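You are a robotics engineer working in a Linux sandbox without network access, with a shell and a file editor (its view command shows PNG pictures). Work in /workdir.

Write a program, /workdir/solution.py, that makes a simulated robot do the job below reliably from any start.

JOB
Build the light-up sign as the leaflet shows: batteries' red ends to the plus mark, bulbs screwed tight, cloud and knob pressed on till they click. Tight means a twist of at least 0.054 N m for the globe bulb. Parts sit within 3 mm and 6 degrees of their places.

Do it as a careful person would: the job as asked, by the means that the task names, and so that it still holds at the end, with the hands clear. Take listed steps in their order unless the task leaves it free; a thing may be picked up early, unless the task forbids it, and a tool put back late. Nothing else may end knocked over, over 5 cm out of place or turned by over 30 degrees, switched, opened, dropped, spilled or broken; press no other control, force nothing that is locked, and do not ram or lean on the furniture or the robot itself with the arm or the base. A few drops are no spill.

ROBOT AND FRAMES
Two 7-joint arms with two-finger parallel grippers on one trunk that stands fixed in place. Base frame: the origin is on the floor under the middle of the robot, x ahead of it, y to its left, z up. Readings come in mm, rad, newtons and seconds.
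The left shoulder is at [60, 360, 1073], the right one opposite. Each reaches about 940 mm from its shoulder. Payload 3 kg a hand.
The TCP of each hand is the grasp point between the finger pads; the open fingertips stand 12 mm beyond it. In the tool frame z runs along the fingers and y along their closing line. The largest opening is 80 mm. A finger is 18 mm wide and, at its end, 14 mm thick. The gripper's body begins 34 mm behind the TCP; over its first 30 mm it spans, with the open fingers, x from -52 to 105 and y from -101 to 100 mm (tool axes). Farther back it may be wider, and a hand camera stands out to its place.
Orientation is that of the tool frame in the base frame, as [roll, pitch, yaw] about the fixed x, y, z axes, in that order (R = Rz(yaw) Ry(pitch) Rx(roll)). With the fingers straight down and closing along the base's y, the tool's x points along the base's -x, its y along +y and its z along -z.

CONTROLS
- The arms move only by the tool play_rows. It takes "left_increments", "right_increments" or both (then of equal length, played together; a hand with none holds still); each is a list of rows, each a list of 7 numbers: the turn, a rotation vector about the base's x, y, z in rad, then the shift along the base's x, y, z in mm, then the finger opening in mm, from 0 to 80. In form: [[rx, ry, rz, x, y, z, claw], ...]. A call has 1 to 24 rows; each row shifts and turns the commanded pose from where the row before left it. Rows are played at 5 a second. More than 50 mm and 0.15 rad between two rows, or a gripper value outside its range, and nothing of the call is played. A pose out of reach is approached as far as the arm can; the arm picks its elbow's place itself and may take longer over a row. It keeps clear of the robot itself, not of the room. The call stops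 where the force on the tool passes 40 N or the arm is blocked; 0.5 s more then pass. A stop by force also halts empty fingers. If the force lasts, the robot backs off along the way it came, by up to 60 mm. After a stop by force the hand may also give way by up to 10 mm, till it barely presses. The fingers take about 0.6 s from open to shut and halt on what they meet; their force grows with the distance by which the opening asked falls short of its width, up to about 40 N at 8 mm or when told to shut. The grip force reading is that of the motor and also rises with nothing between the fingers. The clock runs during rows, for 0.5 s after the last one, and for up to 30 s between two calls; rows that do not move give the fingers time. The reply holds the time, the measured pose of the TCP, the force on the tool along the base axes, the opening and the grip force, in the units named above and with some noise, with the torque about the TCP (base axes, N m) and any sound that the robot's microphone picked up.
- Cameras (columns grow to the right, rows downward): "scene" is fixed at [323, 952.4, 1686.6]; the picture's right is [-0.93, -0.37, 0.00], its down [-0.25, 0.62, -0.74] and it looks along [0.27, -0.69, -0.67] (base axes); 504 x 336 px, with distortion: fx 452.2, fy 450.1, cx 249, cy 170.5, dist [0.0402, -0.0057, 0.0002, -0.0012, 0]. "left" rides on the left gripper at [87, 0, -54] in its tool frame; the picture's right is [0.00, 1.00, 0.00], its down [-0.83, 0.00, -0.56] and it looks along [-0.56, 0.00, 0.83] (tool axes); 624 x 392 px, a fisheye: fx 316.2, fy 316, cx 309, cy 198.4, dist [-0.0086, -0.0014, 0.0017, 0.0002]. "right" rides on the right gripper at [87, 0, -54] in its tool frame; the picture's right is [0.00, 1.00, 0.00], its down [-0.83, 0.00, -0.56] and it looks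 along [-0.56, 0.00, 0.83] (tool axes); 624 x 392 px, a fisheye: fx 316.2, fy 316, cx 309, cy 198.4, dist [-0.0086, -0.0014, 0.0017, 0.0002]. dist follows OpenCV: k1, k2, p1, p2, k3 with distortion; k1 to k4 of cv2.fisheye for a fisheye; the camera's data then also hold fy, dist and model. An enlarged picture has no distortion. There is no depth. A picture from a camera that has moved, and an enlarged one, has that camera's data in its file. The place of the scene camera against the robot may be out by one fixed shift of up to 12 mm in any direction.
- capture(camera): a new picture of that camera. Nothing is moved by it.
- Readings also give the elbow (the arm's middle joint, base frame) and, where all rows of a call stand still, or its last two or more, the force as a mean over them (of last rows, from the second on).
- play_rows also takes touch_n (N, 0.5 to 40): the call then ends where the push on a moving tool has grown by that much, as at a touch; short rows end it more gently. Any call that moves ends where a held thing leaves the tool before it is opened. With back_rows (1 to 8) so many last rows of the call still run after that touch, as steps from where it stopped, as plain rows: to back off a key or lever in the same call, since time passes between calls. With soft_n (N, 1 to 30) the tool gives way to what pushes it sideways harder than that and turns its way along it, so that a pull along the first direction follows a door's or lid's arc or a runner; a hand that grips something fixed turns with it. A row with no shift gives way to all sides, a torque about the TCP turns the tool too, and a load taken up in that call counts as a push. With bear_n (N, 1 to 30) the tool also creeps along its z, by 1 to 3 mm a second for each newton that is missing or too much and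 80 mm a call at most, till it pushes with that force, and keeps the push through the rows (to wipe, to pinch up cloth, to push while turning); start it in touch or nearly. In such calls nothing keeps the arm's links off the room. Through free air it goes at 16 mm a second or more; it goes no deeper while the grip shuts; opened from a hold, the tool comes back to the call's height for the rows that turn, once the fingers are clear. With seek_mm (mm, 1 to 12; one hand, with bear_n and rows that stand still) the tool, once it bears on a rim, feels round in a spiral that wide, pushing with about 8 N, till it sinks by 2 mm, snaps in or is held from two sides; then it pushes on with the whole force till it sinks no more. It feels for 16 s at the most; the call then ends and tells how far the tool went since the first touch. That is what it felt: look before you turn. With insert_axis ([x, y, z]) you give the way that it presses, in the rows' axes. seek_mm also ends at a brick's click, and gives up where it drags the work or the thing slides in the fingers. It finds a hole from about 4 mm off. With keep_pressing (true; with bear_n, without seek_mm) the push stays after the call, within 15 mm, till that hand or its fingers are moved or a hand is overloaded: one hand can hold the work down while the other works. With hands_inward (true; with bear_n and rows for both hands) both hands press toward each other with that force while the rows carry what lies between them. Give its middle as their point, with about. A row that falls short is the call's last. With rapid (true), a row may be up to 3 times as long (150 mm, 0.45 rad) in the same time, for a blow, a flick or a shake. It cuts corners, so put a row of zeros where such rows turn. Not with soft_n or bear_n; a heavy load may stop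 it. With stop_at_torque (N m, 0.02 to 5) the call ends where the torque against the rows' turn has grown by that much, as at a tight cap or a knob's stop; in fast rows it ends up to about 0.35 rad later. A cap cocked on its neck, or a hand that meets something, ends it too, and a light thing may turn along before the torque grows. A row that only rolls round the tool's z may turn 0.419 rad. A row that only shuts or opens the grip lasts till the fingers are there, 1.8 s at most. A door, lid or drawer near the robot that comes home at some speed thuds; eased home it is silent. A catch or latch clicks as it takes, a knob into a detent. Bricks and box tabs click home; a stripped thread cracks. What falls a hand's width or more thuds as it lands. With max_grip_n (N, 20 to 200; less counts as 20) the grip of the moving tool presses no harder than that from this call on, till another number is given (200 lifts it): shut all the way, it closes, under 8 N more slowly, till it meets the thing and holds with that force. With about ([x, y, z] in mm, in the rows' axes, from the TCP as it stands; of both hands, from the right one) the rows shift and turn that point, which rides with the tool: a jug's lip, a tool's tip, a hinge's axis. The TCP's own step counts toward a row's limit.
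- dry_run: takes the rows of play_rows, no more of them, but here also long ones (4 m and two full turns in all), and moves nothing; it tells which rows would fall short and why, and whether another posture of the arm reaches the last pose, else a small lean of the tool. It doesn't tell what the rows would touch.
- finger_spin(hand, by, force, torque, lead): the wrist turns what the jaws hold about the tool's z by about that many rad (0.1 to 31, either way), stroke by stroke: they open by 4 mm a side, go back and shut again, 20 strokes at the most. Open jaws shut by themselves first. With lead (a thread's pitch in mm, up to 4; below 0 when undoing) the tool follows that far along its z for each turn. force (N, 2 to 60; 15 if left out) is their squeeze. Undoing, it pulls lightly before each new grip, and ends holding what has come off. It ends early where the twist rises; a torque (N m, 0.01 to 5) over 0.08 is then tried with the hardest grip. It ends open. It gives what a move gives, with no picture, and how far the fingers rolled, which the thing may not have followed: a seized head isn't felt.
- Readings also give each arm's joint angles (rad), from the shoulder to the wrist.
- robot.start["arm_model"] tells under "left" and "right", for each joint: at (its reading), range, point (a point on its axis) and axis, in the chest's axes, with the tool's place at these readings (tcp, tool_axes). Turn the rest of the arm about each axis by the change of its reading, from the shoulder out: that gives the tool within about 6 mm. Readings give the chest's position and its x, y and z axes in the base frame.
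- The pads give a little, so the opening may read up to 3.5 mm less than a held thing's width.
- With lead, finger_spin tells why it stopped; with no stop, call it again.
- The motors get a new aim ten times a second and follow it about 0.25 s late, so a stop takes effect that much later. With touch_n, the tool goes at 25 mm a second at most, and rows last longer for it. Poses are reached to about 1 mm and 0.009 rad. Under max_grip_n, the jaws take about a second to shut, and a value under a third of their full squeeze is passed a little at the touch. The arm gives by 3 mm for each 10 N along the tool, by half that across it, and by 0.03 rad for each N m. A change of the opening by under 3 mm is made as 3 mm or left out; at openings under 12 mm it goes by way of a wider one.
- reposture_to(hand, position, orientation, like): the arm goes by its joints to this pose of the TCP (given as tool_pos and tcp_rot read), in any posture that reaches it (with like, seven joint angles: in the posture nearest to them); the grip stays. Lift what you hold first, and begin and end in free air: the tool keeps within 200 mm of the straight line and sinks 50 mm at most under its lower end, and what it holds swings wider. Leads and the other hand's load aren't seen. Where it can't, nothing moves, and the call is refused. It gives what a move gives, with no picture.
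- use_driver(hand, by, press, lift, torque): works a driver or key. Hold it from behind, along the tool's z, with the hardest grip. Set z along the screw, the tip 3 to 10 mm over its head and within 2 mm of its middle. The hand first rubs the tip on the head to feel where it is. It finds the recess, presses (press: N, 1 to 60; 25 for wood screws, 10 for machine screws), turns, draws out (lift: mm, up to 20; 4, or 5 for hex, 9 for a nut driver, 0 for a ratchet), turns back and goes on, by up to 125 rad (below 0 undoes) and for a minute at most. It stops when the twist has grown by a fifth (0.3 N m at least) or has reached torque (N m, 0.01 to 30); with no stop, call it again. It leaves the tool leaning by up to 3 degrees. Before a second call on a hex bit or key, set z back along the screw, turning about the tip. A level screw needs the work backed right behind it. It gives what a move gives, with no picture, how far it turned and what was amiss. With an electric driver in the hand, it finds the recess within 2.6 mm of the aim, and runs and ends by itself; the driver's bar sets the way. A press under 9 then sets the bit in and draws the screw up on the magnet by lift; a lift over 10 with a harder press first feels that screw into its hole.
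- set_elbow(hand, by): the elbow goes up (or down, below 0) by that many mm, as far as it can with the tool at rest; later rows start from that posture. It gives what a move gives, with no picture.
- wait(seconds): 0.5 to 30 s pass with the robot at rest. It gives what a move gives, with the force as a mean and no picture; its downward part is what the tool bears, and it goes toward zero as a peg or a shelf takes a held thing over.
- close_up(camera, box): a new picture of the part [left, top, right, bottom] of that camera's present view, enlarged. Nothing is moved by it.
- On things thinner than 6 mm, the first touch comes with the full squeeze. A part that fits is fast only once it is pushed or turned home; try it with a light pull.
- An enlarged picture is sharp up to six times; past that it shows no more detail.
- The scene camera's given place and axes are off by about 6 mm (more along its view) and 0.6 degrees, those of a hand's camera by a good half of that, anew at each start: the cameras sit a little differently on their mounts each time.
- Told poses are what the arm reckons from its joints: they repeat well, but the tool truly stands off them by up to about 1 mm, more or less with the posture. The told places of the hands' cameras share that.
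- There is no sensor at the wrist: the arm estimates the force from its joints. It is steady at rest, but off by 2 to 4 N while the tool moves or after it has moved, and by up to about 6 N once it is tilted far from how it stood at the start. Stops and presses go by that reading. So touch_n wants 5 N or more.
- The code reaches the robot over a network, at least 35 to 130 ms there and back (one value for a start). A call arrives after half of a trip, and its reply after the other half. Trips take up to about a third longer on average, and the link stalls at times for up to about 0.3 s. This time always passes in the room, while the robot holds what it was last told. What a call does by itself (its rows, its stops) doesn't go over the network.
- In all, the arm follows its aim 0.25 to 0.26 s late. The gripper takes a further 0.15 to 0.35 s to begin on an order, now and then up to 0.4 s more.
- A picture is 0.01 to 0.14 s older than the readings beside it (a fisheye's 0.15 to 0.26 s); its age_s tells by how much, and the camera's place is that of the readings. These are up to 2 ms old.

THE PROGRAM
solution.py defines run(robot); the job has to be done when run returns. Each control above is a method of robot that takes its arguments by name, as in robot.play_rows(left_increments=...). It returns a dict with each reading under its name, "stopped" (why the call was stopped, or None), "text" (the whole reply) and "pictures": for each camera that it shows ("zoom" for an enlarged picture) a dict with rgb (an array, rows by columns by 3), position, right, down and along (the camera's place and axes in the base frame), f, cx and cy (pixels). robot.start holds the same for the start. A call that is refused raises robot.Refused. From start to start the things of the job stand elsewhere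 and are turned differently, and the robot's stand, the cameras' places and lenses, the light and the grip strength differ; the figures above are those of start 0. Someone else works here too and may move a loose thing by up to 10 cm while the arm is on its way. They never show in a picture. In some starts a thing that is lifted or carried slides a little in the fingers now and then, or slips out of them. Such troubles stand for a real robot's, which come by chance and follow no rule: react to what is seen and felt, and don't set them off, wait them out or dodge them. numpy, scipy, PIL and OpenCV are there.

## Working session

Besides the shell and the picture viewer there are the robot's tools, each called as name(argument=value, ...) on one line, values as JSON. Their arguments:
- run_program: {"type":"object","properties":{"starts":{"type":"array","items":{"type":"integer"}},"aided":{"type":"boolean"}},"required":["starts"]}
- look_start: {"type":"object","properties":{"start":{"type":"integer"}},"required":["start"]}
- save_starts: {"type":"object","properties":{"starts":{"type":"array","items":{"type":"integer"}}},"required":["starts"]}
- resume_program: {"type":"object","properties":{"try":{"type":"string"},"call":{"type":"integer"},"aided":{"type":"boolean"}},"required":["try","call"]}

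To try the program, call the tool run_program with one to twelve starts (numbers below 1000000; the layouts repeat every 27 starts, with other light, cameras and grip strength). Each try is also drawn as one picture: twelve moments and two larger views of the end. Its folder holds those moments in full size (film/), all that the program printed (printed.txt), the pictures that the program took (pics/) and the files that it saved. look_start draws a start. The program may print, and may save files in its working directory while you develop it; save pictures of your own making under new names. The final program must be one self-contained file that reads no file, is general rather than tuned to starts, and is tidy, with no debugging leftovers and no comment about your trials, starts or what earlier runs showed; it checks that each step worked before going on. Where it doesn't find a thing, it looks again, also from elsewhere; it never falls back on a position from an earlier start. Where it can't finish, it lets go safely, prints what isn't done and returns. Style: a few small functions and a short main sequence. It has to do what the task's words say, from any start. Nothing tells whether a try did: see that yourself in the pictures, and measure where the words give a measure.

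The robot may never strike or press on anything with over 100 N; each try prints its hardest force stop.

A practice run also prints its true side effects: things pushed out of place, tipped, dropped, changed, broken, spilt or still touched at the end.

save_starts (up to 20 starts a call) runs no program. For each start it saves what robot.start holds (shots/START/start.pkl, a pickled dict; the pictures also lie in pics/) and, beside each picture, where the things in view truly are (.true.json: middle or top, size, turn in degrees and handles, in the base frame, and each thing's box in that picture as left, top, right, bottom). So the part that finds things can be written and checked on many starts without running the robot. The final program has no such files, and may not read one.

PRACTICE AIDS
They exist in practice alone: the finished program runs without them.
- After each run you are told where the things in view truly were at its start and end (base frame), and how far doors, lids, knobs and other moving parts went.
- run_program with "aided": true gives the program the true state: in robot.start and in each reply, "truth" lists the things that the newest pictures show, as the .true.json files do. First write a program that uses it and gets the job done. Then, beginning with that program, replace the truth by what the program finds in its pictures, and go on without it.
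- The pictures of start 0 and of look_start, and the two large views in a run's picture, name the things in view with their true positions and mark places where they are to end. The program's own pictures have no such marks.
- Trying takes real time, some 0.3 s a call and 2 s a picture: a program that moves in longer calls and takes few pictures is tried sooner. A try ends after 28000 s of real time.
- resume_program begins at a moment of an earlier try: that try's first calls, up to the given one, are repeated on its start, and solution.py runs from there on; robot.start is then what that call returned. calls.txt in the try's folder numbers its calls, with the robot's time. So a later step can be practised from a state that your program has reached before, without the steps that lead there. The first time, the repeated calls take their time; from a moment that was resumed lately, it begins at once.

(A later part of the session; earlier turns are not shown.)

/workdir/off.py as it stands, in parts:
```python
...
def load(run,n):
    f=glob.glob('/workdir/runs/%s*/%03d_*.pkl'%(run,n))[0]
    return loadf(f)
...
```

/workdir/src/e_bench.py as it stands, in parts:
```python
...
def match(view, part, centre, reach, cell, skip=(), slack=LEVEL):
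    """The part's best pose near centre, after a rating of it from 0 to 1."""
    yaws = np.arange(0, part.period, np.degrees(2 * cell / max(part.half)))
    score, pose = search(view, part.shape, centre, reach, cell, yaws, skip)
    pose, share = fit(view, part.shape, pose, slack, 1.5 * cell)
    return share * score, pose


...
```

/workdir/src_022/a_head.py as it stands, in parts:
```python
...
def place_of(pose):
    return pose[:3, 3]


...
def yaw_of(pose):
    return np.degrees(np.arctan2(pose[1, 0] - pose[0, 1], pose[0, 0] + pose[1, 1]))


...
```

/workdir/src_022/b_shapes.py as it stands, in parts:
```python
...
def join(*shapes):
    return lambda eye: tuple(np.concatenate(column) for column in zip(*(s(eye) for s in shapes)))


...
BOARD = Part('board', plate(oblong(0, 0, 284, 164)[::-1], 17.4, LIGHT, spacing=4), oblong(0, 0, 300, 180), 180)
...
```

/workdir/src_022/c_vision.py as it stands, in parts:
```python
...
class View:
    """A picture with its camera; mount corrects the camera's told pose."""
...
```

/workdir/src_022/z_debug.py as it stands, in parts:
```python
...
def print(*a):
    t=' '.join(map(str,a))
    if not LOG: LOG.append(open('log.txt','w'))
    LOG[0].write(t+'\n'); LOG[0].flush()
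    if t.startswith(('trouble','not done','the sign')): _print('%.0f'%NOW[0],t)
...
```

```bash
cd /workdir && cp solution.py solution_029.py && cp -r src src_029 && python3 - <<'EOF'
import numpy as np
# end truth copied from the reply: board, star, moon, cloud, knob, five bulbs
T={14:[(779,73,-86),(776,134,-86),(836,18,-86),(737,-18,-86),(840,-35),(819,137),(781,181),(788,87),(726,159),(731,100)],
15:[(812,71,-96),(820,131,-96),(857,6,-96),(754,-11,-96),(852,-47),(863,126),(834,177),(823,82),(776,165),(770,106)],
16:[(796,60,-92),(800,120,-92),(846,-1,-92),(744,-26,-91),(845,-54),(841,119),(808,168),(806,73),(752,151),(750,92)],
17:[(812,90,-91),(814,150,-91),(862,29,-91),(761,3,-91),(862,-24),(857,149),(823,197),(821,102),(767,180),(766,121)],
18:[(809,67,-84),(803,127,-83),(868,14,-84),(770,-26,-84),(873,-39),(846,132),(806,175),(817,81),(753,151),(760,92)],
19:[(798,85,-84),(792,145,-84),(856,31,-84),(758,-8,-84),(861,-22),(835,149),(796,193),(806,98),(742,169),(748,110)],
20:[(792,74,-101),(805,133,-101),(831,6,-101),(727,-3,-101),(822,-46),(846,125),(821,178),(804,85),(763,171),(752,113)],
21:[(792,88,-90),(792,148,-90),(844,28,-89),(743,-1,-90),(845,-25),(835,148),(800,195),(801,100),(744,177),(745,118)],
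22:[(765,88,-90),(766,149,-90),(818,29,-90),(716,0,-90),(818,-24),(809,149),(774,196),(775,101),(718,177),(719,119)],
23:[(823,81,-88),(822,142,-88),(877,23,-88),(776,-8,-88),(878,-30),(865,143),(830,189),(832,94),(774,170),(776,111)],
24:[(778,96,-87),(775,157,-87),(832,39,-87),(732,6,-87),(835,-14),(819,158),(782,204),(786,109),(727,183),(730,124)],
25:[(770,69,-87),(768,130,-87),(825,12,-87),(725,-21,-88),(827,-41),(811,131),(775,177),(779,82),(720,156),(722,98)]}
L=[]
for s,t in T.items():
    b=t[0]; a=np.radians(b[2]); R=np.array([[np.cos(a),np.sin(a)],[-np.sin(a),np.cos(a)]])
    L.append([R@(np.array(p[:2])-b[:2]) for p in t[1:]])
L=np.array(L); m=np.median(L,0)
print('median in board frame',m.round(1).tolist()); print('worst deviation per start',np.linalg.norm(L-m,axis=2).max(1).round(1))
print('worst yaw',max(abs(p[2]-t[0][2]) for t in T.values() for p in t[1:4]))
EOF
for s in 15 23 25; do ls runs/029_start$s/pics | wc -l; done; python3 -c "
from PIL import Image
print(Image.open('/workdir/runs/029_start23/film.png').size)"
```

```text
median in board frame [[-60.5, 1.1], [59.8, 52.0], [87.9, -49.1], [112.8, 52.2], [-60.2, 44.0], [-107.6, 9.2], [-12.6, 9.5], [-89.4, -46.9], [-30.4, -46.4]]
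worst deviation per start [1.4 1.6 1.2 1.  1.5 0.8 0.8 1.4 1.3 1.6 1.6 1.5]
worst yaw 1
196
204
196
(1280, 1000)
```

View /workdir/runs/029_start23/film.png

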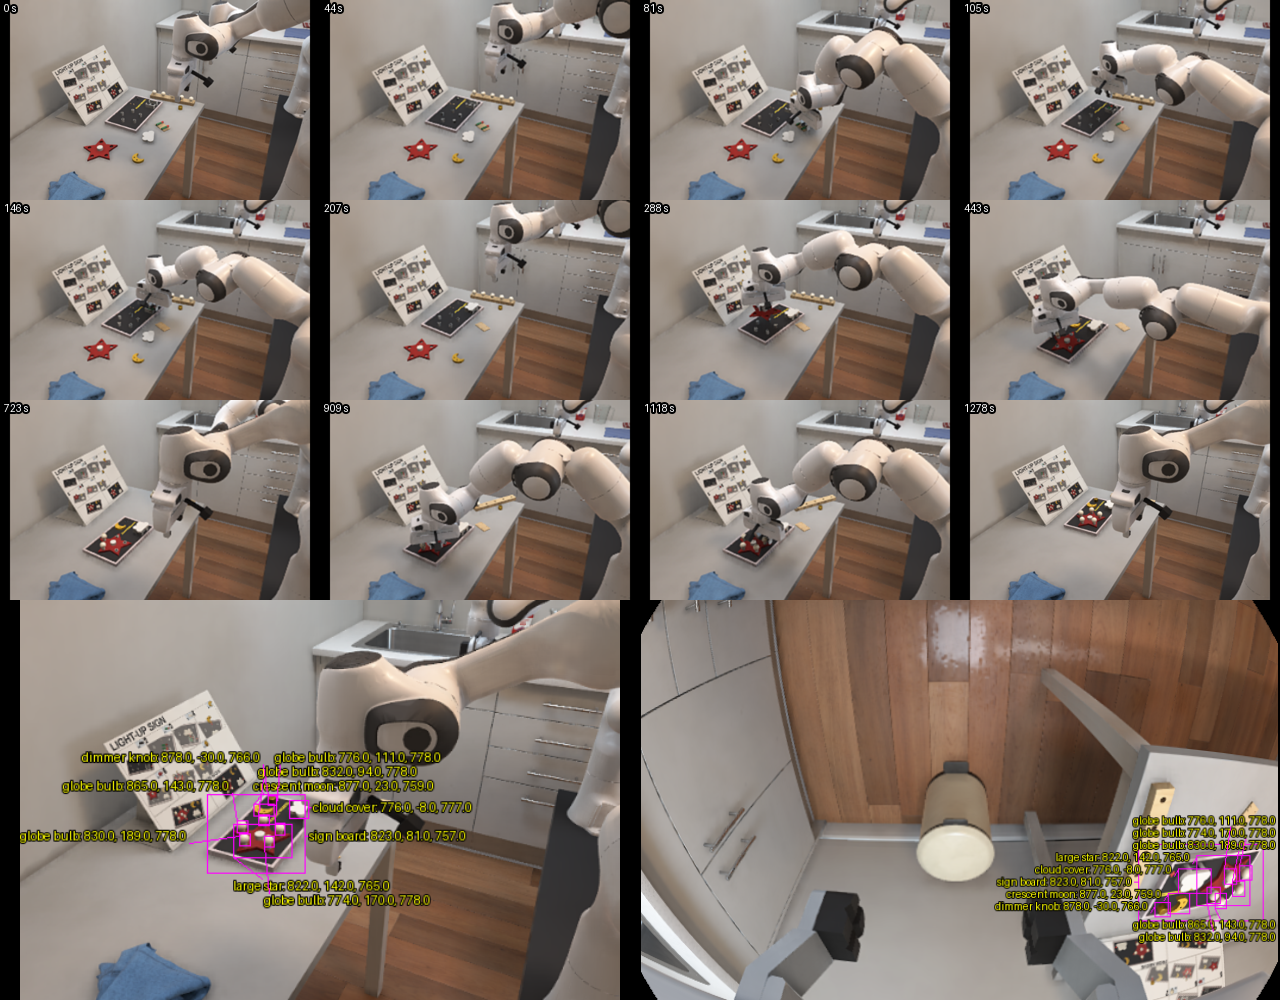

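```bash
cd /workdir && python3 - <<'EOF'
import glob,cv2,numpy as np,os
tiles=[]
for s in range(14,26):
    fs=sorted(glob.glob('runs/029_start%d/pics/*.png'%s),key=lambda f:int(os.path.basename(f).split('_')[0]))
    groups=[[]]
    for f in fs:
        if 'zoom' in f: groups[-1].append(f)
        else: groups.append([])
    groups=[g for g in groups if g]
    if s in (15,23,25): print(s,[(int(os.path.basename(g[0]).split('_')[0]),len(g)) for g in groups])
    full=[g for g in groups if len(g)>=5]
    im=cv2.resize(cv2.imread(full[2][-1]),(230,230)); cv2.putText(im,str(s),(5,22),0,.7,(0,255,255),2); tiles.append(im)
cv2.imwrite('/tmp/m.png',np.vstack([np.hstack(tiles[i:i+4]) for i in (0,4,8)]))
EOF
```

```text
15 [(9, 5), (35, 1), (55, 5), (88, 5), (122, 5), (154, 1), (171, 5), (197, 5), (221, 1), (238, 6), (282, 1), (300, 6), (353, 6), (390, 6), (428, 6), (470, 5), (517, 1), (539, 1)]
23 [(10, 5), (36, 1), (59, 5), (99, 5), (133, 5), (169, 1), (187, 5), (217, 5), (244, 1), (263, 6), (307, 1), (322, 6), (360, 1), (381, 1), (414, 6), (456, 6), (498, 6), (535, 5), (586, 1), (603, 1)]
25 [(9, 5), (35, 5), (68, 5), (108, 2), (122, 5), (159, 1), (176, 5), (206, 5), (229, 1), (244, 6), (288, 1), (304, 6), (358, 6), (395, 6), (437, 6), (473, 5), (526, 1), (543, 1)]
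```

View /tmp/m.png

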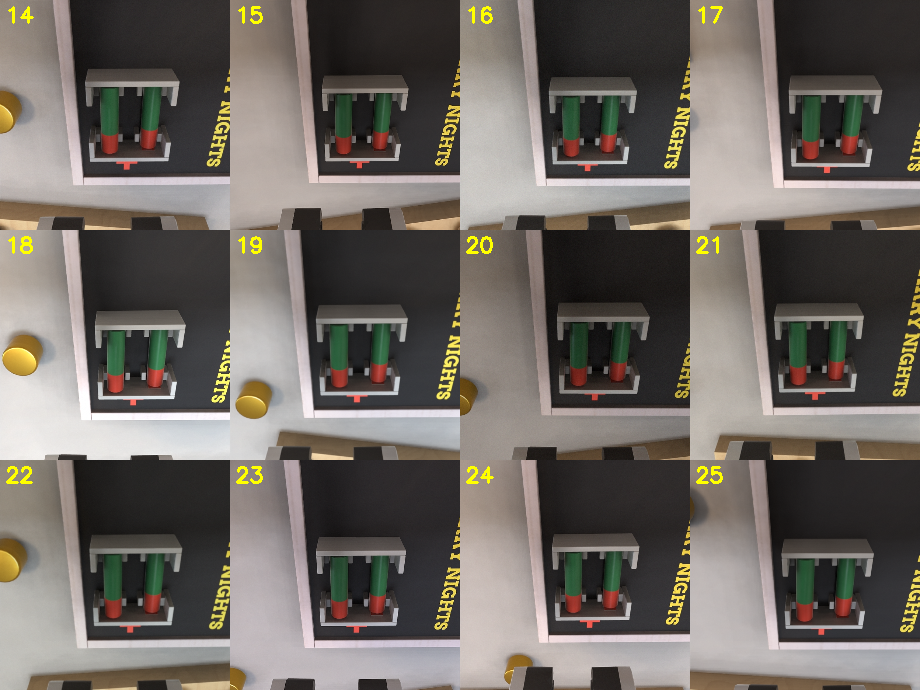

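```bash
cd /workdir && ls runs/029_start23/pics | head -4; python3 - <<'EOF'
from off import *
import json,os
from PIL import Image
for s in (15,23):
    calls={int(l.split()[0]):l.split()[1] for l in open('runs/029_start%d/calls.txt'%s) if l[0].isdigit()}
    out=[]; last=None
    for f in sorted(glob.glob('runs/029_start%d/pics/*_left.png'%s),key=lambda f:int(os.path.basename(f).split('_')[0])):
        n=int(os.path.basename(f).split('_')[0])
        if n==0: continue
        d=json.load(open(f[:-3]+'json')); d['rgb']=np.array(Image.open(f).convert('RGB'))
        v=View(d,np.zeros(6))
        c=np.array([790,100,740.]) if last is None else place_of(last)
        r,p=match(v,BOARD,c,170,4); last=p
        out.append('%d:(%.0f %.0f %.0f)'%(n,*place_of(p)[:2],(yaw_of(p)%180)-180))
    print(s,' '.join(out))
EOF
```

```text
000_left.json
000_left.png
000_right.json
000_right.png
15 5:(811 61 -97) 27:(811 60 -97) 31:(810 61 -97) 51:(805 68 -98) 85:(805 68 -98) 119:(806 68 -98) 151:(805 68 -98) 167:(758 142 -94) 194:(758 142 -94) 218:(758 142 -94) 234:(764 222 -95) 278:(764 223 -95) 296:(765 231 -96) 335:(765 231 -95) 350:(764 231 -95) 387:(763 230 -95) 425:(762 231 -95) 467:(762 232 -95) 496:(763 232 -95) 511:(762 232 -95) 514:(762 232 -95) 533:(785 171 -92) 536:(785 171 -92) 551:(809 66 -96)
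23 6:(831 54 -91) 28:(831 54 -91) 32:(831 54 -91) 55:(819 92 -97) 95:(819 91 -97) 129:(820 91 -97) 166:(819 92 -96) 183:(800 138 -102) 214:(800 138 -102) 241:(800 138 -102) 260:(818 274 -96) 304:(814 277 -95) 319:(812 277 -95) 357:(811 277 -94) 375:(794 277 -95) 378:(794 277 -95) 391:(783 277 -95) 411:(784 277 -95) 453:(783 277 -95) 495:(782 278 -95) 532:(782 278 -95) 561:(782 278 -95) 580:(782 278 -95) 583:(782 278 -95) 600:(822 279 -89) 618:(824 100 -89)
```

run_program(starts=[26,41,42,43,44,45,46,47,48,50,51,52])

```text
start 26: the program ran to its end; ended at 1109 s after 489 calls; force stops 0; side effects: none; picture: runs/030_start26/film.png
truly, at the start (base frame, mm): sign board middle [773.0, 77.0, 757.0], turned -86.0 degrees; large star middle [826.0, 356.0, 751.0], turned -65.0 degrees; crescent moon middle [647.0, 321.0, 745.0], turned -118.0 degrees; globe bulb middle [619.0, -158.0, 767.0], turned -91.0 degrees; globe bulb middle [674.0, -159.0, 767.0], turned -91.0 degrees; globe bulb middle [729.0, -160.0, 767.0], turned -91.0 degrees; globe bulb middle [784.0, -162.0, 767.0], turned -91.0 degrees; globe bulb middle [839.0, -163.0, 767.0], turned -91.0 degrees; small battery middle [568.0, 95.0, 751.0], turned -103.0 degrees; small battery middle [609.0, 86.0, 751.0], turned -103.0 degrees; cloud cover middle [586.0, 191.0, 747.0], turned -86.0 degrees; dimmer knob middle [638.0, -73.0, 748.0], turned -109.0 degrees; bulb holder middle [729.0, -160.0, 749.0], turned -91.0 degrees; battery rest middle [589.0, 91.0, 744.0], turned -103.0 degrees
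truly, at the end (base frame, mm): sign board middle [770.0, 79.0, 757.0], turned -83.0 degrees; large star middle [764.0, 139.0, 765.0], turned -83.0 degrees; crescent moon middle [828.0, 26.0, 759.0], turned -83.0 degrees; globe bulb middle [807.0, 144.0, 778.0], turned 128.0 degrees; globe bulb middle [767.0, 187.0, 778.0], turned -172.0 degrees; globe bulb middle [778.0, 92.0, 778.0], turned 159.0 degrees; globe bulb middle [713.0, 162.0, 778.0], turned 157.0 degrees; globe bulb middle [720.0, 104.0, 778.0], turned 159.0 degrees; cloud cover middle [731.0, -14.0, 777.0], turned -83.0 degrees; dimmer knob middle [835.0, -27.0, 766.0], turned -102.0 degrees
the sign is built

start 41: the program ran to its end; ended at 1143 s after 486 calls; force stops 0; side effects: none; picture: runs/030_start41/film.png
truly, at the start (base frame, mm): sign board middle [785.0, 59.0, 757.0], turned -88.0 degrees; large star middle [787.0, 358.0, 751.0], turned -64.0 degrees; crescent moon middle [631.0, 281.0, 745.0], turned -115.0 degrees; globe bulb middle [572.0, -144.0, 767.0], turned -95.0 degrees; globe bulb middle [627.0, -148.0, 767.0], turned -95.0 degrees; globe bulb middle [681.0, -153.0, 767.0], turned -95.0 degrees; globe bulb middle [736.0, -157.0, 767.0], turned -95.0 degrees; globe bulb middle [791.0, -162.0, 767.0], turned -95.0 degrees; small battery middle [597.0, 53.0, 751.0], turned -109.0 degrees; small battery middle [637.0, 39.0, 751.0], turned -109.0 degrees; cloud cover middle [614.0, 186.0, 747.0], turned -89.0 degrees; dimmer knob middle [648.0, -38.0, 748.0], turned -112.0 degrees; bulb holder middle [681.0, -153.0, 749.0], turned -95.0 degrees; battery rest middle [617.0, 46.0, 744.0], turned -109.0 degrees
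truly, at the end (base frame, mm): sign board middle [785.0, 61.0, 757.0], turned -86.0 degrees; large star middle [783.0, 121.0, 765.0], turned -86.0 degrees; crescent moon middle [841.0, 5.0, 759.0], turned -86.0 degrees; globe bulb middle [825.0, 124.0, 778.0], turned 126.0 degrees; globe bulb middle [787.0, 169.0, 778.0], turned 127.0 degrees; globe bulb middle [794.0, 74.0, 778.0], turned 157.0 degrees; globe bulb middle [732.0, 147.0, 778.0], turned 156.0 degrees; globe bulb middle [737.0, 88.0, 778.0], turned 155.0 degrees; cloud cover middle [742.0, -30.0, 777.0], turned -86.0 degrees; dimmer knob middle [845.0, -48.0, 766.0], turned -108.0 degrees
the sign is built

start 42: the program ran to its end; ended at 1172 s after 501 calls; force stops 0; side effects: none; picture: runs/030_start42/film.png
truly, at the start (base frame, mm): sign board middle [814.0, 65.0, 757.0], turned -97.0 degrees; large star middle [786.0, 389.0, 751.0], turned -67.0 degrees; crescent moon middle [602.0, 355.0, 745.0], turned -120.0 degrees; globe bulb middle [609.0, -152.0, 767.0], turned -86.0 degrees; globe bulb middle [664.0, -148.0, 767.0], turned -86.0 degrees; globe bulb middle [718.0, -145.0, 767.0], turned -86.0 degrees; globe bulb middle [773.0, -141.0, 767.0], turned -86.0 degrees; globe bulb middle [828.0, -137.0, 767.0], turned -86.0 degrees; small battery middle [599.0, 68.0, 751.0], turned -72.0 degrees; small battery middle [639.0, 81.0, 751.0], turned -72.0 degrees; cloud cover middle [636.0, 169.0, 747.0], turned -81.0 degrees; dimmer knob middle [591.0, -57.0, 748.0], turned -101.0 degrees; battery rest middle [619.0, 75.0, 744.0], turned -72.0 degrees; bulb holder middle [718.0, -145.0, 749.0], turned -86.0 degrees
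truly, at the end (base frame, mm): sign board middle [814.0, 75.0, 757.0], turned -92.0 degrees; large star middle [817.0, 135.0, 765.0], turned -92.0 degrees; crescent moon middle [864.0, 14.0, 759.0], turned -92.0 degrees; globe bulb middle [860.0, 133.0, 778.0], turned 151.0 degrees; globe bulb middle [827.0, 182.0, 778.0], turned 149.0 degrees; globe bulb middle [824.0, 87.0, 778.0], turned 150.0 degrees; globe bulb middle [770.0, 166.0, 778.0], turned 151.0 degrees; globe bulb middle [768.0, 107.0, 778.0], turned 151.0 degrees; cloud cover middle [762.0, -12.0, 777.0], turned -92.0 degrees; dimmer knob middle [862.0, -40.0, 766.0], turned -71.0 degrees
the sign is built

start 43: the program ran to its end; ended at 1157 s after 501 calls; force stops 1, the hardest at 40 N; side effects: none; picture: runs/030_start43/film.png
truly, at the start (base frame, mm): sign board middle [796.0, 56.0, 757.0], turned -92.0 degrees; large star middle [763.0, 353.0, 751.0], turned -99.0 degrees; crescent moon middle [614.0, 373.0, 745.0], turned -81.0 degrees; globe bulb middle [637.0, -162.0, 767.0], turned -84.0 degrees; globe bulb middle [691.0, -157.0, 767.0], turned -84.0 degrees; globe bulb middle [746.0, -151.0, 767.0], turned -84.0 degrees; globe bulb middle [801.0, -145.0, 767.0], turned -84.0 degrees; globe bulb middle [855.0, -139.0, 767.0], turned -84.0 degrees; small battery middle [599.0, 50.0, 751.0], turned -61.0 degrees; small battery middle [635.0, 70.0, 751.0], turned -61.0 degrees; cloud cover middle [635.0, 187.0, 747.0], turned -108.0 degrees; dimmer knob middle [580.0, -19.0, 748.0], turned -115.0 degrees; bulb holder middle [746.0, -151.0, 749.0], turned -84.0 degrees; battery rest middle [617.0, 60.0, 744.0], turned -61.0 degrees
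truly, at the end (base frame, mm): sign board middle [794.0, 59.0, 757.0], turned -91.0 degrees; large star middle [795.0, 118.0, 765.0], turned -91.0 degrees; crescent moon middle [845.0, -1.0, 759.0], turned -90.0 degrees; globe bulb middle [838.0, 119.0, 778.0], turned 124.0 degrees; globe bulb middle [804.0, 166.0, 778.0], turned 153.0 degrees; globe bulb middle [803.0, 71.0, 778.0], turned 152.0 degrees; globe bulb middle [748.0, 149.0, 778.0], turned 151.0 degrees; globe bulb middle [748.0, 90.0, 778.0], turned 151.0 degrees; cloud cover middle [743.0, -28.0, 777.0], turned -91.0 degrees; dimmer knob middle [845.0, -55.0, 766.0], turned -87.0 degrees
the sign is built

start 44: the program ran to its end; ended at 1140 s after 476 calls; force stops 0; side effects: none; picture: runs/030_start44/film.png
truly, at the start (base frame, mm): sign board middle [815.0, 81.0, 757.0], turned -93.0 degrees; large star middle [863.0, 376.0, 751.0], turned -83.0 degrees; crescent moon middle [592.0, 267.0, 745.0], turned -124.0 degrees; globe bulb middle [654.0, -146.0, 767.0], turned -84.0 degrees; globe bulb middle [709.0, -140.0, 767.0], turned -84.0 degrees; globe bulb middle [764.0, -135.0, 767.0], turned -84.0 degrees; globe bulb middle [818.0, -129.0, 767.0], turned -84.0 degrees; globe bulb middle [873.0, -123.0, 767.0], turned -84.0 degrees; small battery middle [603.0, 53.0, 751.0], turned -94.0 degrees; small battery middle [645.0, 50.0, 751.0], turned -94.0 degrees; cloud cover middle [722.0, 310.0, 747.0], turned -78.0 degrees; dimmer knob middle [633.0, -10.0, 748.0], turned -76.0 degrees; battery rest middle [624.0, 52.0, 744.0], turned -94.0 degrees
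truly, at the end (base frame, mm): sign board middle [813.0, 84.0, 757.0], turned -91.0 degrees; large star middle [816.0, 144.0, 765.0], turned -90.0 degrees; crescent moon middle [864.0, 24.0, 759.0], turned -91.0 degrees; globe bulb middle [858.0, 144.0, 778.0], turned 122.0 degrees; globe bulb middle [824.0, 192.0, 778.0], turned 149.0 degrees; globe bulb middle [823.0, 97.0, 778.0], turned 152.0 degrees; globe bulb middle [768.0, 174.0, 778.0], turned 150.0 degrees; globe bulb middle [767.0, 115.0, 778.0], turned 152.0 degrees; cloud cover middle [763.0, -3.0, 777.0], turned -91.0 degrees; dimmer knob middle [864.0, -29.0, 766.0], turned -50.0 degrees
the sign is built

start 45: the program ran to its end; ended at 1207 s after 530 calls; force stops 0; side effects: none; picture: runs/030_start45/film.png
truly, at the start (base frame, mm): sign board middle [810.0, 59.0, 757.0], turned -87.0 degrees; large star middle [824.0, 328.0, 751.0], turned -72.0 degrees; crescent moon middle [668.0, 333.0, 745.0], turned -111.0 degrees; globe bulb middle [666.0, -161.0, 767.0], turned -90.0 degrees; globe bulb middle [721.0, -161.0, 767.0], turned -90.0 degrees; globe bulb middle [776.0, -161.0, 767.0], turned -90.0 degrees; globe bulb middle [831.0, -160.0, 767.0], turned -90.0 degrees; globe bulb middle [886.0, -160.0, 767.0], turned -90.0 degrees; small battery middle [579.0, 115.0, 751.0], turned -104.0 degrees; small battery middle [620.0, 105.0, 751.0], turned -104.0 degrees; cloud cover middle [644.0, 196.0, 747.0], turned -94.0 degrees; dimmer knob middle [681.0, 3.0, 748.0], turned -98.0 degrees; battery rest middle [600.0, 110.0, 744.0], turned -104.0 degrees; bulb holder middle [776.0, -161.0, 749.0], turned -90.0 degrees
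truly, at the end (base frame, mm): sign board middle [808.0, 64.0, 757.0], turned -85.0 degrees; large star middle [803.0, 124.0, 765.0], turned -85.0 degrees; crescent moon middle [865.0, 9.0, 759.0], turned -85.0 degrees; globe bulb middle [846.0, 127.0, 778.0], turned 156.0 degrees; globe bulb middle [808.0, 172.0, 778.0], turned 157.0 degrees; globe bulb middle [816.0, 77.0, 778.0], turned 156.0 degrees; globe bulb middle [753.0, 149.0, 778.0], turned 158.0 degrees; globe bulb middle [759.0, 90.0, 778.0], turned 114.0 degrees; cloud cover middle [766.0, -28.0, 777.0], turned -85.0 degrees; dimmer knob middle [869.0, -44.0, 766.0], turned -93.0 degrees
the sign is built

start 46: the program ran to its end; ended at 357 s after 213 calls; force stops 0; side effects: none; picture: runs/030_start46/film.png
truly, at the start (base frame, mm): sign board middle [801.0, 80.0, 757.0], turned -88.0 degrees; large star middle [806.0, 370.0, 751.0], turned -97.0 degrees; crescent moon middle [632.0, 334.0, 745.0], turned -105.0 degrees; globe bulb middle [703.0, -119.0, 767.0], turned -98.0 degrees; globe bulb middle [757.0, -127.0, 767.0], turned -98.0 degrees; globe bulb middle [812.0, -134.0, 767.0], turned -98.0 degrees; globe bulb middle [866.0, -142.0, 767.0], turned -98.0 degrees; globe bulb middle [921.0, -150.0, 767.0], turned -98.0 degrees; small battery middle [604.0, 50.0, 751.0], turned -85.0 degrees; small battery middle [645.0, 53.0, 751.0], turned -85.0 degrees; cloud cover middle [603.0, 202.0, 747.0], turned -92.0 degrees; dimmer knob middle [672.0, -56.0, 748.0], turned -86.0 degrees; bulb holder middle [812.0, -134.0, 749.0], turned -98.0 degrees; battery rest middle [625.0, 51.0, 744.0], turned -85.0 degrees
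truly, at the end (base frame, mm): sign board middle [802.0, 81.0, 757.0], turned -87.0 degrees; large star middle [806.0, 370.0, 751.0], turned -97.0 degrees; crescent moon middle [632.0, 334.0, 745.0], turned -105.0 degrees; globe bulb middle [703.0, -119.0, 767.0], turned -98.0 degrees; globe bulb middle [757.0, -127.0, 767.0], turned -98.0 degrees; globe bulb middle [812.0, -134.0, 767.0], turned -98.0 degrees; globe bulb middle [866.0, -142.0, 767.0], turned -98.0 degrees; globe bulb middle [921.0, -150.0, 767.0], turned -98.0 degrees; small battery middle [768.0, -9.0, 763.0], turned -88.0 degrees; small battery middle [756.0, -9.0, 767.0], turned -87.0 degrees; cloud cover middle [603.0, 202.0, 747.0], turned -92.0 degrees; dimmer knob middle [672.0, -56.0, 748.0], turned -86.0 degrees
trouble: the part slipped out of the fingers
trouble: the battery does not sit in its place
trouble: the battery lay askew
trouble: the battery lay askew
trouble: the battery does not sit in its place
trouble: the battery lay askew
trouble: the battery does not sit in its place
not done: battery, battery, cloud, moon, star, bulb, bulb, bulb, bulb, bulb, knob

start 47: the program ran to its end; ended at 1096 s after 470 calls; force stops 0; side effects: none; picture: runs/030_start47/film.png
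truly, at the start (base frame, mm): sign board middle [794.0, 68.0, 757.0], turned -102.0 degrees; large star middle [780.0, 351.0, 751.0], turned -85.0 degrees; crescent moon middle [630.0, 333.0, 745.0], turned -88.0 degrees; globe bulb middle [665.0, -144.0, 767.0], turned -91.0 degrees; globe bulb middle [720.0, -145.0, 767.0], turned -91.0 degrees; globe bulb middle [775.0, -146.0, 767.0], turned -91.0 degrees; globe bulb middle [830.0, -147.0, 767.0], turned -91.0 degrees; globe bulb middle [885.0, -148.0, 767.0], turned -91.0 degrees; small battery middle [575.0, 126.0, 751.0], turned -110.0 degrees; small battery middle [615.0, 111.0, 751.0], turned -110.0 degrees; cloud cover middle [603.0, 235.0, 747.0], turned -101.0 degrees; dimmer knob middle [616.0, -36.0, 748.0], turned -62.0 degrees; battery rest middle [595.0, 119.0, 744.0], turned -110.0 degrees; bulb holder middle [775.0, -146.0, 749.0], turned -91.0 degrees
truly, at the end (base frame, mm): sign board middle [792.0, 71.0, 757.0], turned -100.0 degrees; large star middle [805.0, 130.0, 765.0], turned -100.0 degrees; crescent moon middle [833.0, 3.0, 759.0], turned -99.0 degrees; globe bulb middle [846.0, 122.0, 778.0], turned 111.0 degrees; globe bulb middle [820.0, 175.0, 778.0], turned 143.0 degrees; globe bulb middle [804.0, 81.0, 778.0], turned 140.0 degrees; globe bulb middle [762.0, 167.0, 778.0], turned 142.0 degrees; globe bulb middle [752.0, 109.0, 778.0], turned 140.0 degrees; cloud cover middle [729.0, -7.0, 777.0], turned -100.0 degrees; dimmer knob middle [824.0, -50.0, 766.0], turned -38.0 degrees
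the sign is built

start 48: the program ran to its end; ended at 1065 s after 454 calls; force stops 1, the hardest at 40 N; side effects: none; picture: runs/030_start48/film.png
truly, at the start (base frame, mm): sign board middle [795.0, 84.0, 757.0], turned -91.0 degrees; large star middle [845.0, 375.0, 751.0], turned -75.0 degrees; crescent moon middle [593.0, 365.0, 745.0], turned -131.0 degrees; globe bulb middle [675.0, -123.0, 767.0], turned -96.0 degrees; globe bulb middle [729.0, -129.0, 767.0], turned -96.0 degrees; globe bulb middle [784.0, -134.0, 767.0], turned -96.0 degrees; globe bulb middle [839.0, -140.0, 767.0], turned -96.0 degrees; globe bulb middle [894.0, -145.0, 767.0], turned -96.0 degrees; small battery middle [572.0, 56.0, 751.0], turned -66.0 degrees; small battery middle [610.0, 73.0, 751.0], turned -66.0 degrees; cloud cover middle [636.0, 233.0, 747.0], turned -103.0 degrees; dimmer knob middle [622.0, -45.0, 748.0], turned -78.0 degrees; battery rest middle [591.0, 65.0, 744.0], turned -66.0 degrees; bulb holder middle [784.0, -134.0, 749.0], turned -96.0 degrees
truly, at the end (base frame, mm): sign board middle [793.0, 85.0, 757.0], turned -90.0 degrees; large star middle [795.0, 146.0, 765.0], turned -90.0 degrees; crescent moon middle [845.0, 26.0, 759.0], turned -90.0 degrees; globe bulb middle [837.0, 145.0, 778.0], turned 123.0 degrees; globe bulb middle [802.0, 193.0, 778.0], turned 151.0 degrees; globe bulb middle [802.0, 98.0, 778.0], turned 154.0 degrees; globe bulb middle [746.0, 175.0, 778.0], turned 154.0 degrees; globe bulb middle [746.0, 116.0, 778.0], turned 122.0 degrees; cloud cover middle [744.0, -3.0, 777.0], turned -90.0 degrees; dimmer knob middle [845.0, -28.0, 766.0], turned -76.0 degrees
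the sign is built

start 50: the program ran to its end; ended at 1269 s after 552 calls; force stops 4, the hardest at 40 N; side effects: none; picture: runs/030_start50/film.png
truly, at the start (base frame, mm): sign board middle [830.0, 60.0, 757.0], turned -91.0 degrees; large star middle [830.0, 383.0, 751.0], turned -78.0 degrees; crescent moon middle [651.0, 362.0, 745.0], turned -117.0 degrees; globe bulb middle [600.0, -161.0, 767.0], turned -85.0 degrees; globe bulb middle [655.0, -156.0, 767.0], turned -85.0 degrees; globe bulb middle [709.0, -152.0, 767.0], turned -85.0 degrees; globe bulb middle [764.0, -148.0, 767.0], turned -85.0 degrees; globe bulb middle [819.0, -143.0, 767.0], turned -85.0 degrees; small battery middle [633.0, 116.0, 751.0], turned -116.0 degrees; small battery middle [671.0, 97.0, 751.0], turned -116.0 degrees; cloud cover middle [676.0, 215.0, 747.0], turned -67.0 degrees; dimmer knob middle [634.0, -87.0, 748.0], turned -92.0 degrees; battery rest middle [652.0, 107.0, 744.0], turned -116.0 degrees; bulb holder middle [709.0, -152.0, 749.0], turned -85.0 degrees
truly, at the end (base frame, mm): sign board middle [821.0, 68.0, 757.0], turned -85.0 degrees; large star middle [817.0, 128.0, 765.0], turned -85.0 degrees; crescent moon middle [879.0, 13.0, 759.0], turned -85.0 degrees; globe bulb middle [860.0, 131.0, 778.0], turned 158.0 degrees; globe bulb middle [821.0, 176.0, 778.0], turned 180.0 degrees; globe bulb middle [830.0, 81.0, 778.0], turned -173.0 degrees; globe bulb middle [767.0, 152.0, 778.0], turned -173.0 degrees; globe bulb middle [772.0, 94.0, 778.0], turned -172.0 degrees; small battery middle [767.0, -26.0, 763.0], turned -85.0 degrees; cloud cover middle [780.0, -24.0, 777.0], turned -85.0 degrees; dimmer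 knob middle [884.0, -40.0, 766.0], turned -56.0 degrees
trouble: the part slipped out of the fingers
the sign is built

start 51: the program ran to its end; ended at 1171 s after 499 calls; force stops 0; side effects: none; picture: runs/030_start51/film.png
truly, at the start (base frame, mm): sign board middle [779.0, 91.0, 757.0], turned -90.0 degrees; large star middle [783.0, 377.0, 751.0], turned -70.0 degrees; crescent moon middle [643.0, 360.0, 745.0], turned -131.0 degrees; globe bulb middle [586.0, -157.0, 767.0], turned -89.0 degrees; globe bulb middle [641.0, -157.0, 767.0], turned -89.0 degrees; globe bulb middle [696.0, -156.0, 767.0], turned -89.0 degrees; globe bulb middle [751.0, -156.0, 767.0], turned -89.0 degrees; globe bulb middle [806.0, -155.0, 767.0], turned -89.0 degrees; small battery middle [573.0, 122.0, 751.0], turned -113.0 degrees; small battery middle [612.0, 105.0, 751.0], turned -113.0 degrees; cloud cover middle [603.0, 222.0, 747.0], turned -94.0 degrees; dimmer knob middle [667.0, -102.0, 748.0], turned -83.0 degrees; battery rest middle [592.0, 114.0, 744.0], turned -113.0 degrees; bulb holder middle [696.0, -156.0, 749.0], turned -89.0 degrees
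truly, at the end (base frame, mm): sign board middle [776.0, 96.0, 757.0], turned -89.0 degrees; large star middle [776.0, 156.0, 765.0], turned -88.0 degrees; crescent moon middle [829.0, 37.0, 759.0], turned -88.0 degrees; globe bulb middle [818.0, 157.0, 778.0], turned 122.0 degrees; globe bulb middle [783.0, 204.0, 778.0], turned 123.0 degrees; globe bulb middle [785.0, 108.0, 778.0], turned -84.0 degrees; globe bulb middle [727.0, 184.0, 778.0], turned -149.0 degrees; globe bulb middle [729.0, 125.0, 778.0], turned -147.0 degrees; cloud cover middle [729.0, 7.0, 777.0], turned -89.0 degrees; dimmer knob middle [831.0, -16.0, 766.0], turned -113.0 degrees
the sign is built

start 52: the program ran to its end; ended at 1096 s after 498 calls; force stops 0; side effects: none; picture: runs/030_start52/film.png
truly, at the start (base frame, mm): sign board middle [772.0, 67.0, 757.0], turned -90.0 degrees; large star middle [751.0, 354.0, 751.0], turned -94.0 degrees; crescent moon middle [622.0, 333.0, 745.0], turned -117.0 degrees; globe bulb middle [574.0, -145.0, 767.0], turned -95.0 degrees; globe bulb middle [628.0, -150.0, 767.0], turned -95.0 degrees; globe bulb middle [683.0, -155.0, 767.0], turned -95.0 degrees; globe bulb middle [738.0, -159.0, 767.0], turned -95.0 degrees; globe bulb middle [793.0, -164.0, 767.0], turned -95.0 degrees; small battery middle [596.0, 87.0, 751.0], turned -107.0 degrees; small battery middle [636.0, 75.0, 751.0], turned -107.0 degrees; cloud cover middle [608.0, 237.0, 747.0], turned -98.0 degrees; dimmer knob middle [633.0, 20.0, 748.0], turned -67.0 degrees; bulb holder middle [683.0, -155.0, 749.0], turned -95.0 degrees; battery rest middle [616.0, 81.0, 744.0], turned -107.0 degrees
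truly, at the end (base frame, mm): sign board middle [770.0, 75.0, 757.0], turned -88.0 degrees; large star middle [769.0, 135.0, 765.0], turned -88.0 degrees; crescent moon middle [825.0, 17.0, 759.0], turned -88.0 degrees; globe bulb middle [812.0, 137.0, 778.0], turned 124.0 degrees; globe bulb middle [775.0, 183.0, 778.0], turned 123.0 degrees; globe bulb middle [779.0, 88.0, 778.0], turned 125.0 degrees; globe bulb middle [720.0, 162.0, 778.0], turned 123.0 degrees; globe bulb middle [723.0, 104.0, 778.0], turned 126.0 degrees; cloud cover middle [724.0, -15.0, 777.0], turned -88.0 degrees; dimmer knob middle [827.0, -36.0, 766.0], turned -64.0 degrees
the sign is built
```

```bash
cd /workdir; ls runs/030_start46 runs/030_start46/pics | head -100; cat runs/030_start46/printed.txt; wc -l solution.py; cmp solution.py solution_029.py && echo same
```

```text
runs/030_start46:
calls.txt
film
film.png
pics
printed.txt
solution.py

runs/030_start46/pics:
000_left.json
000_left.png
000_right.json
000_right.png
000_scene.json
000_scene.png
006_left.json
006_left.png
010_zoom.json
010_zoom.png
013_zoom.json
013_zoom.png
017_zoom.json
017_zoom.png
021_zoom.json
021_zoom.png
024_zoom.json
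024_zoom.png
028_left.json
028_left.png
032_left.json
032_left.png
036_left.json
036_left.png
040_zoom.json
040_zoom.png
053_left.json
053_left.png
057_zoom.json
057_zoom.png
061_zoom.json
061_zoom.png
066_zoom.json
066_zoom.png
067_zoom.json
067_zoom.png
084_left.json
084_left.png
088_zoom.json
088_zoom.png
092_zoom.json
092_zoom.png
096_zoom.json
096_zoom.png
097_zoom.json
097_zoom.png
112_zoom.json
112_zoom.png
115_left.json
115_left.png
119_zoom.json
119_zoom.png
130_left.json
130_left.png
134_zoom.json
134_zoom.png
152_left.json
152_left.png
156_zoom.json
156_zoom.png
160_zoom.json
160_zoom.png
165_zoom.json
165_zoom.png
166_zoom.json
166_zoom.png
177_zoom.json
177_zoom.png
180_left.json
180_left.png
184_zoom.json
184_zoom.png
203_left.json
203_left.png
206_zoom.json
206_zoom.png
209_zoom.json
209_zoom.png
214_zoom.json
214_zoom.png
215_zoom.json
215_zoom.png
229_zoom.json
229_zoom.png
232_left.json
232_left.png
235_zoom.json
235_zoom.png
247_left.json
247_left.png
trouble: the part slipped out of the fingers
trouble: the battery does not sit in its place
trouble: the battery lay askew
trouble: the battery lay askew
trouble: the battery does not sit in its place
trouble: the battery lay askew
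trouble: the battery does not sit in its place
not done: battery, battery, cloud, moon, star, bulb, bulb, bulb, bulb, bulb, knob
1087 solution.py
same
```

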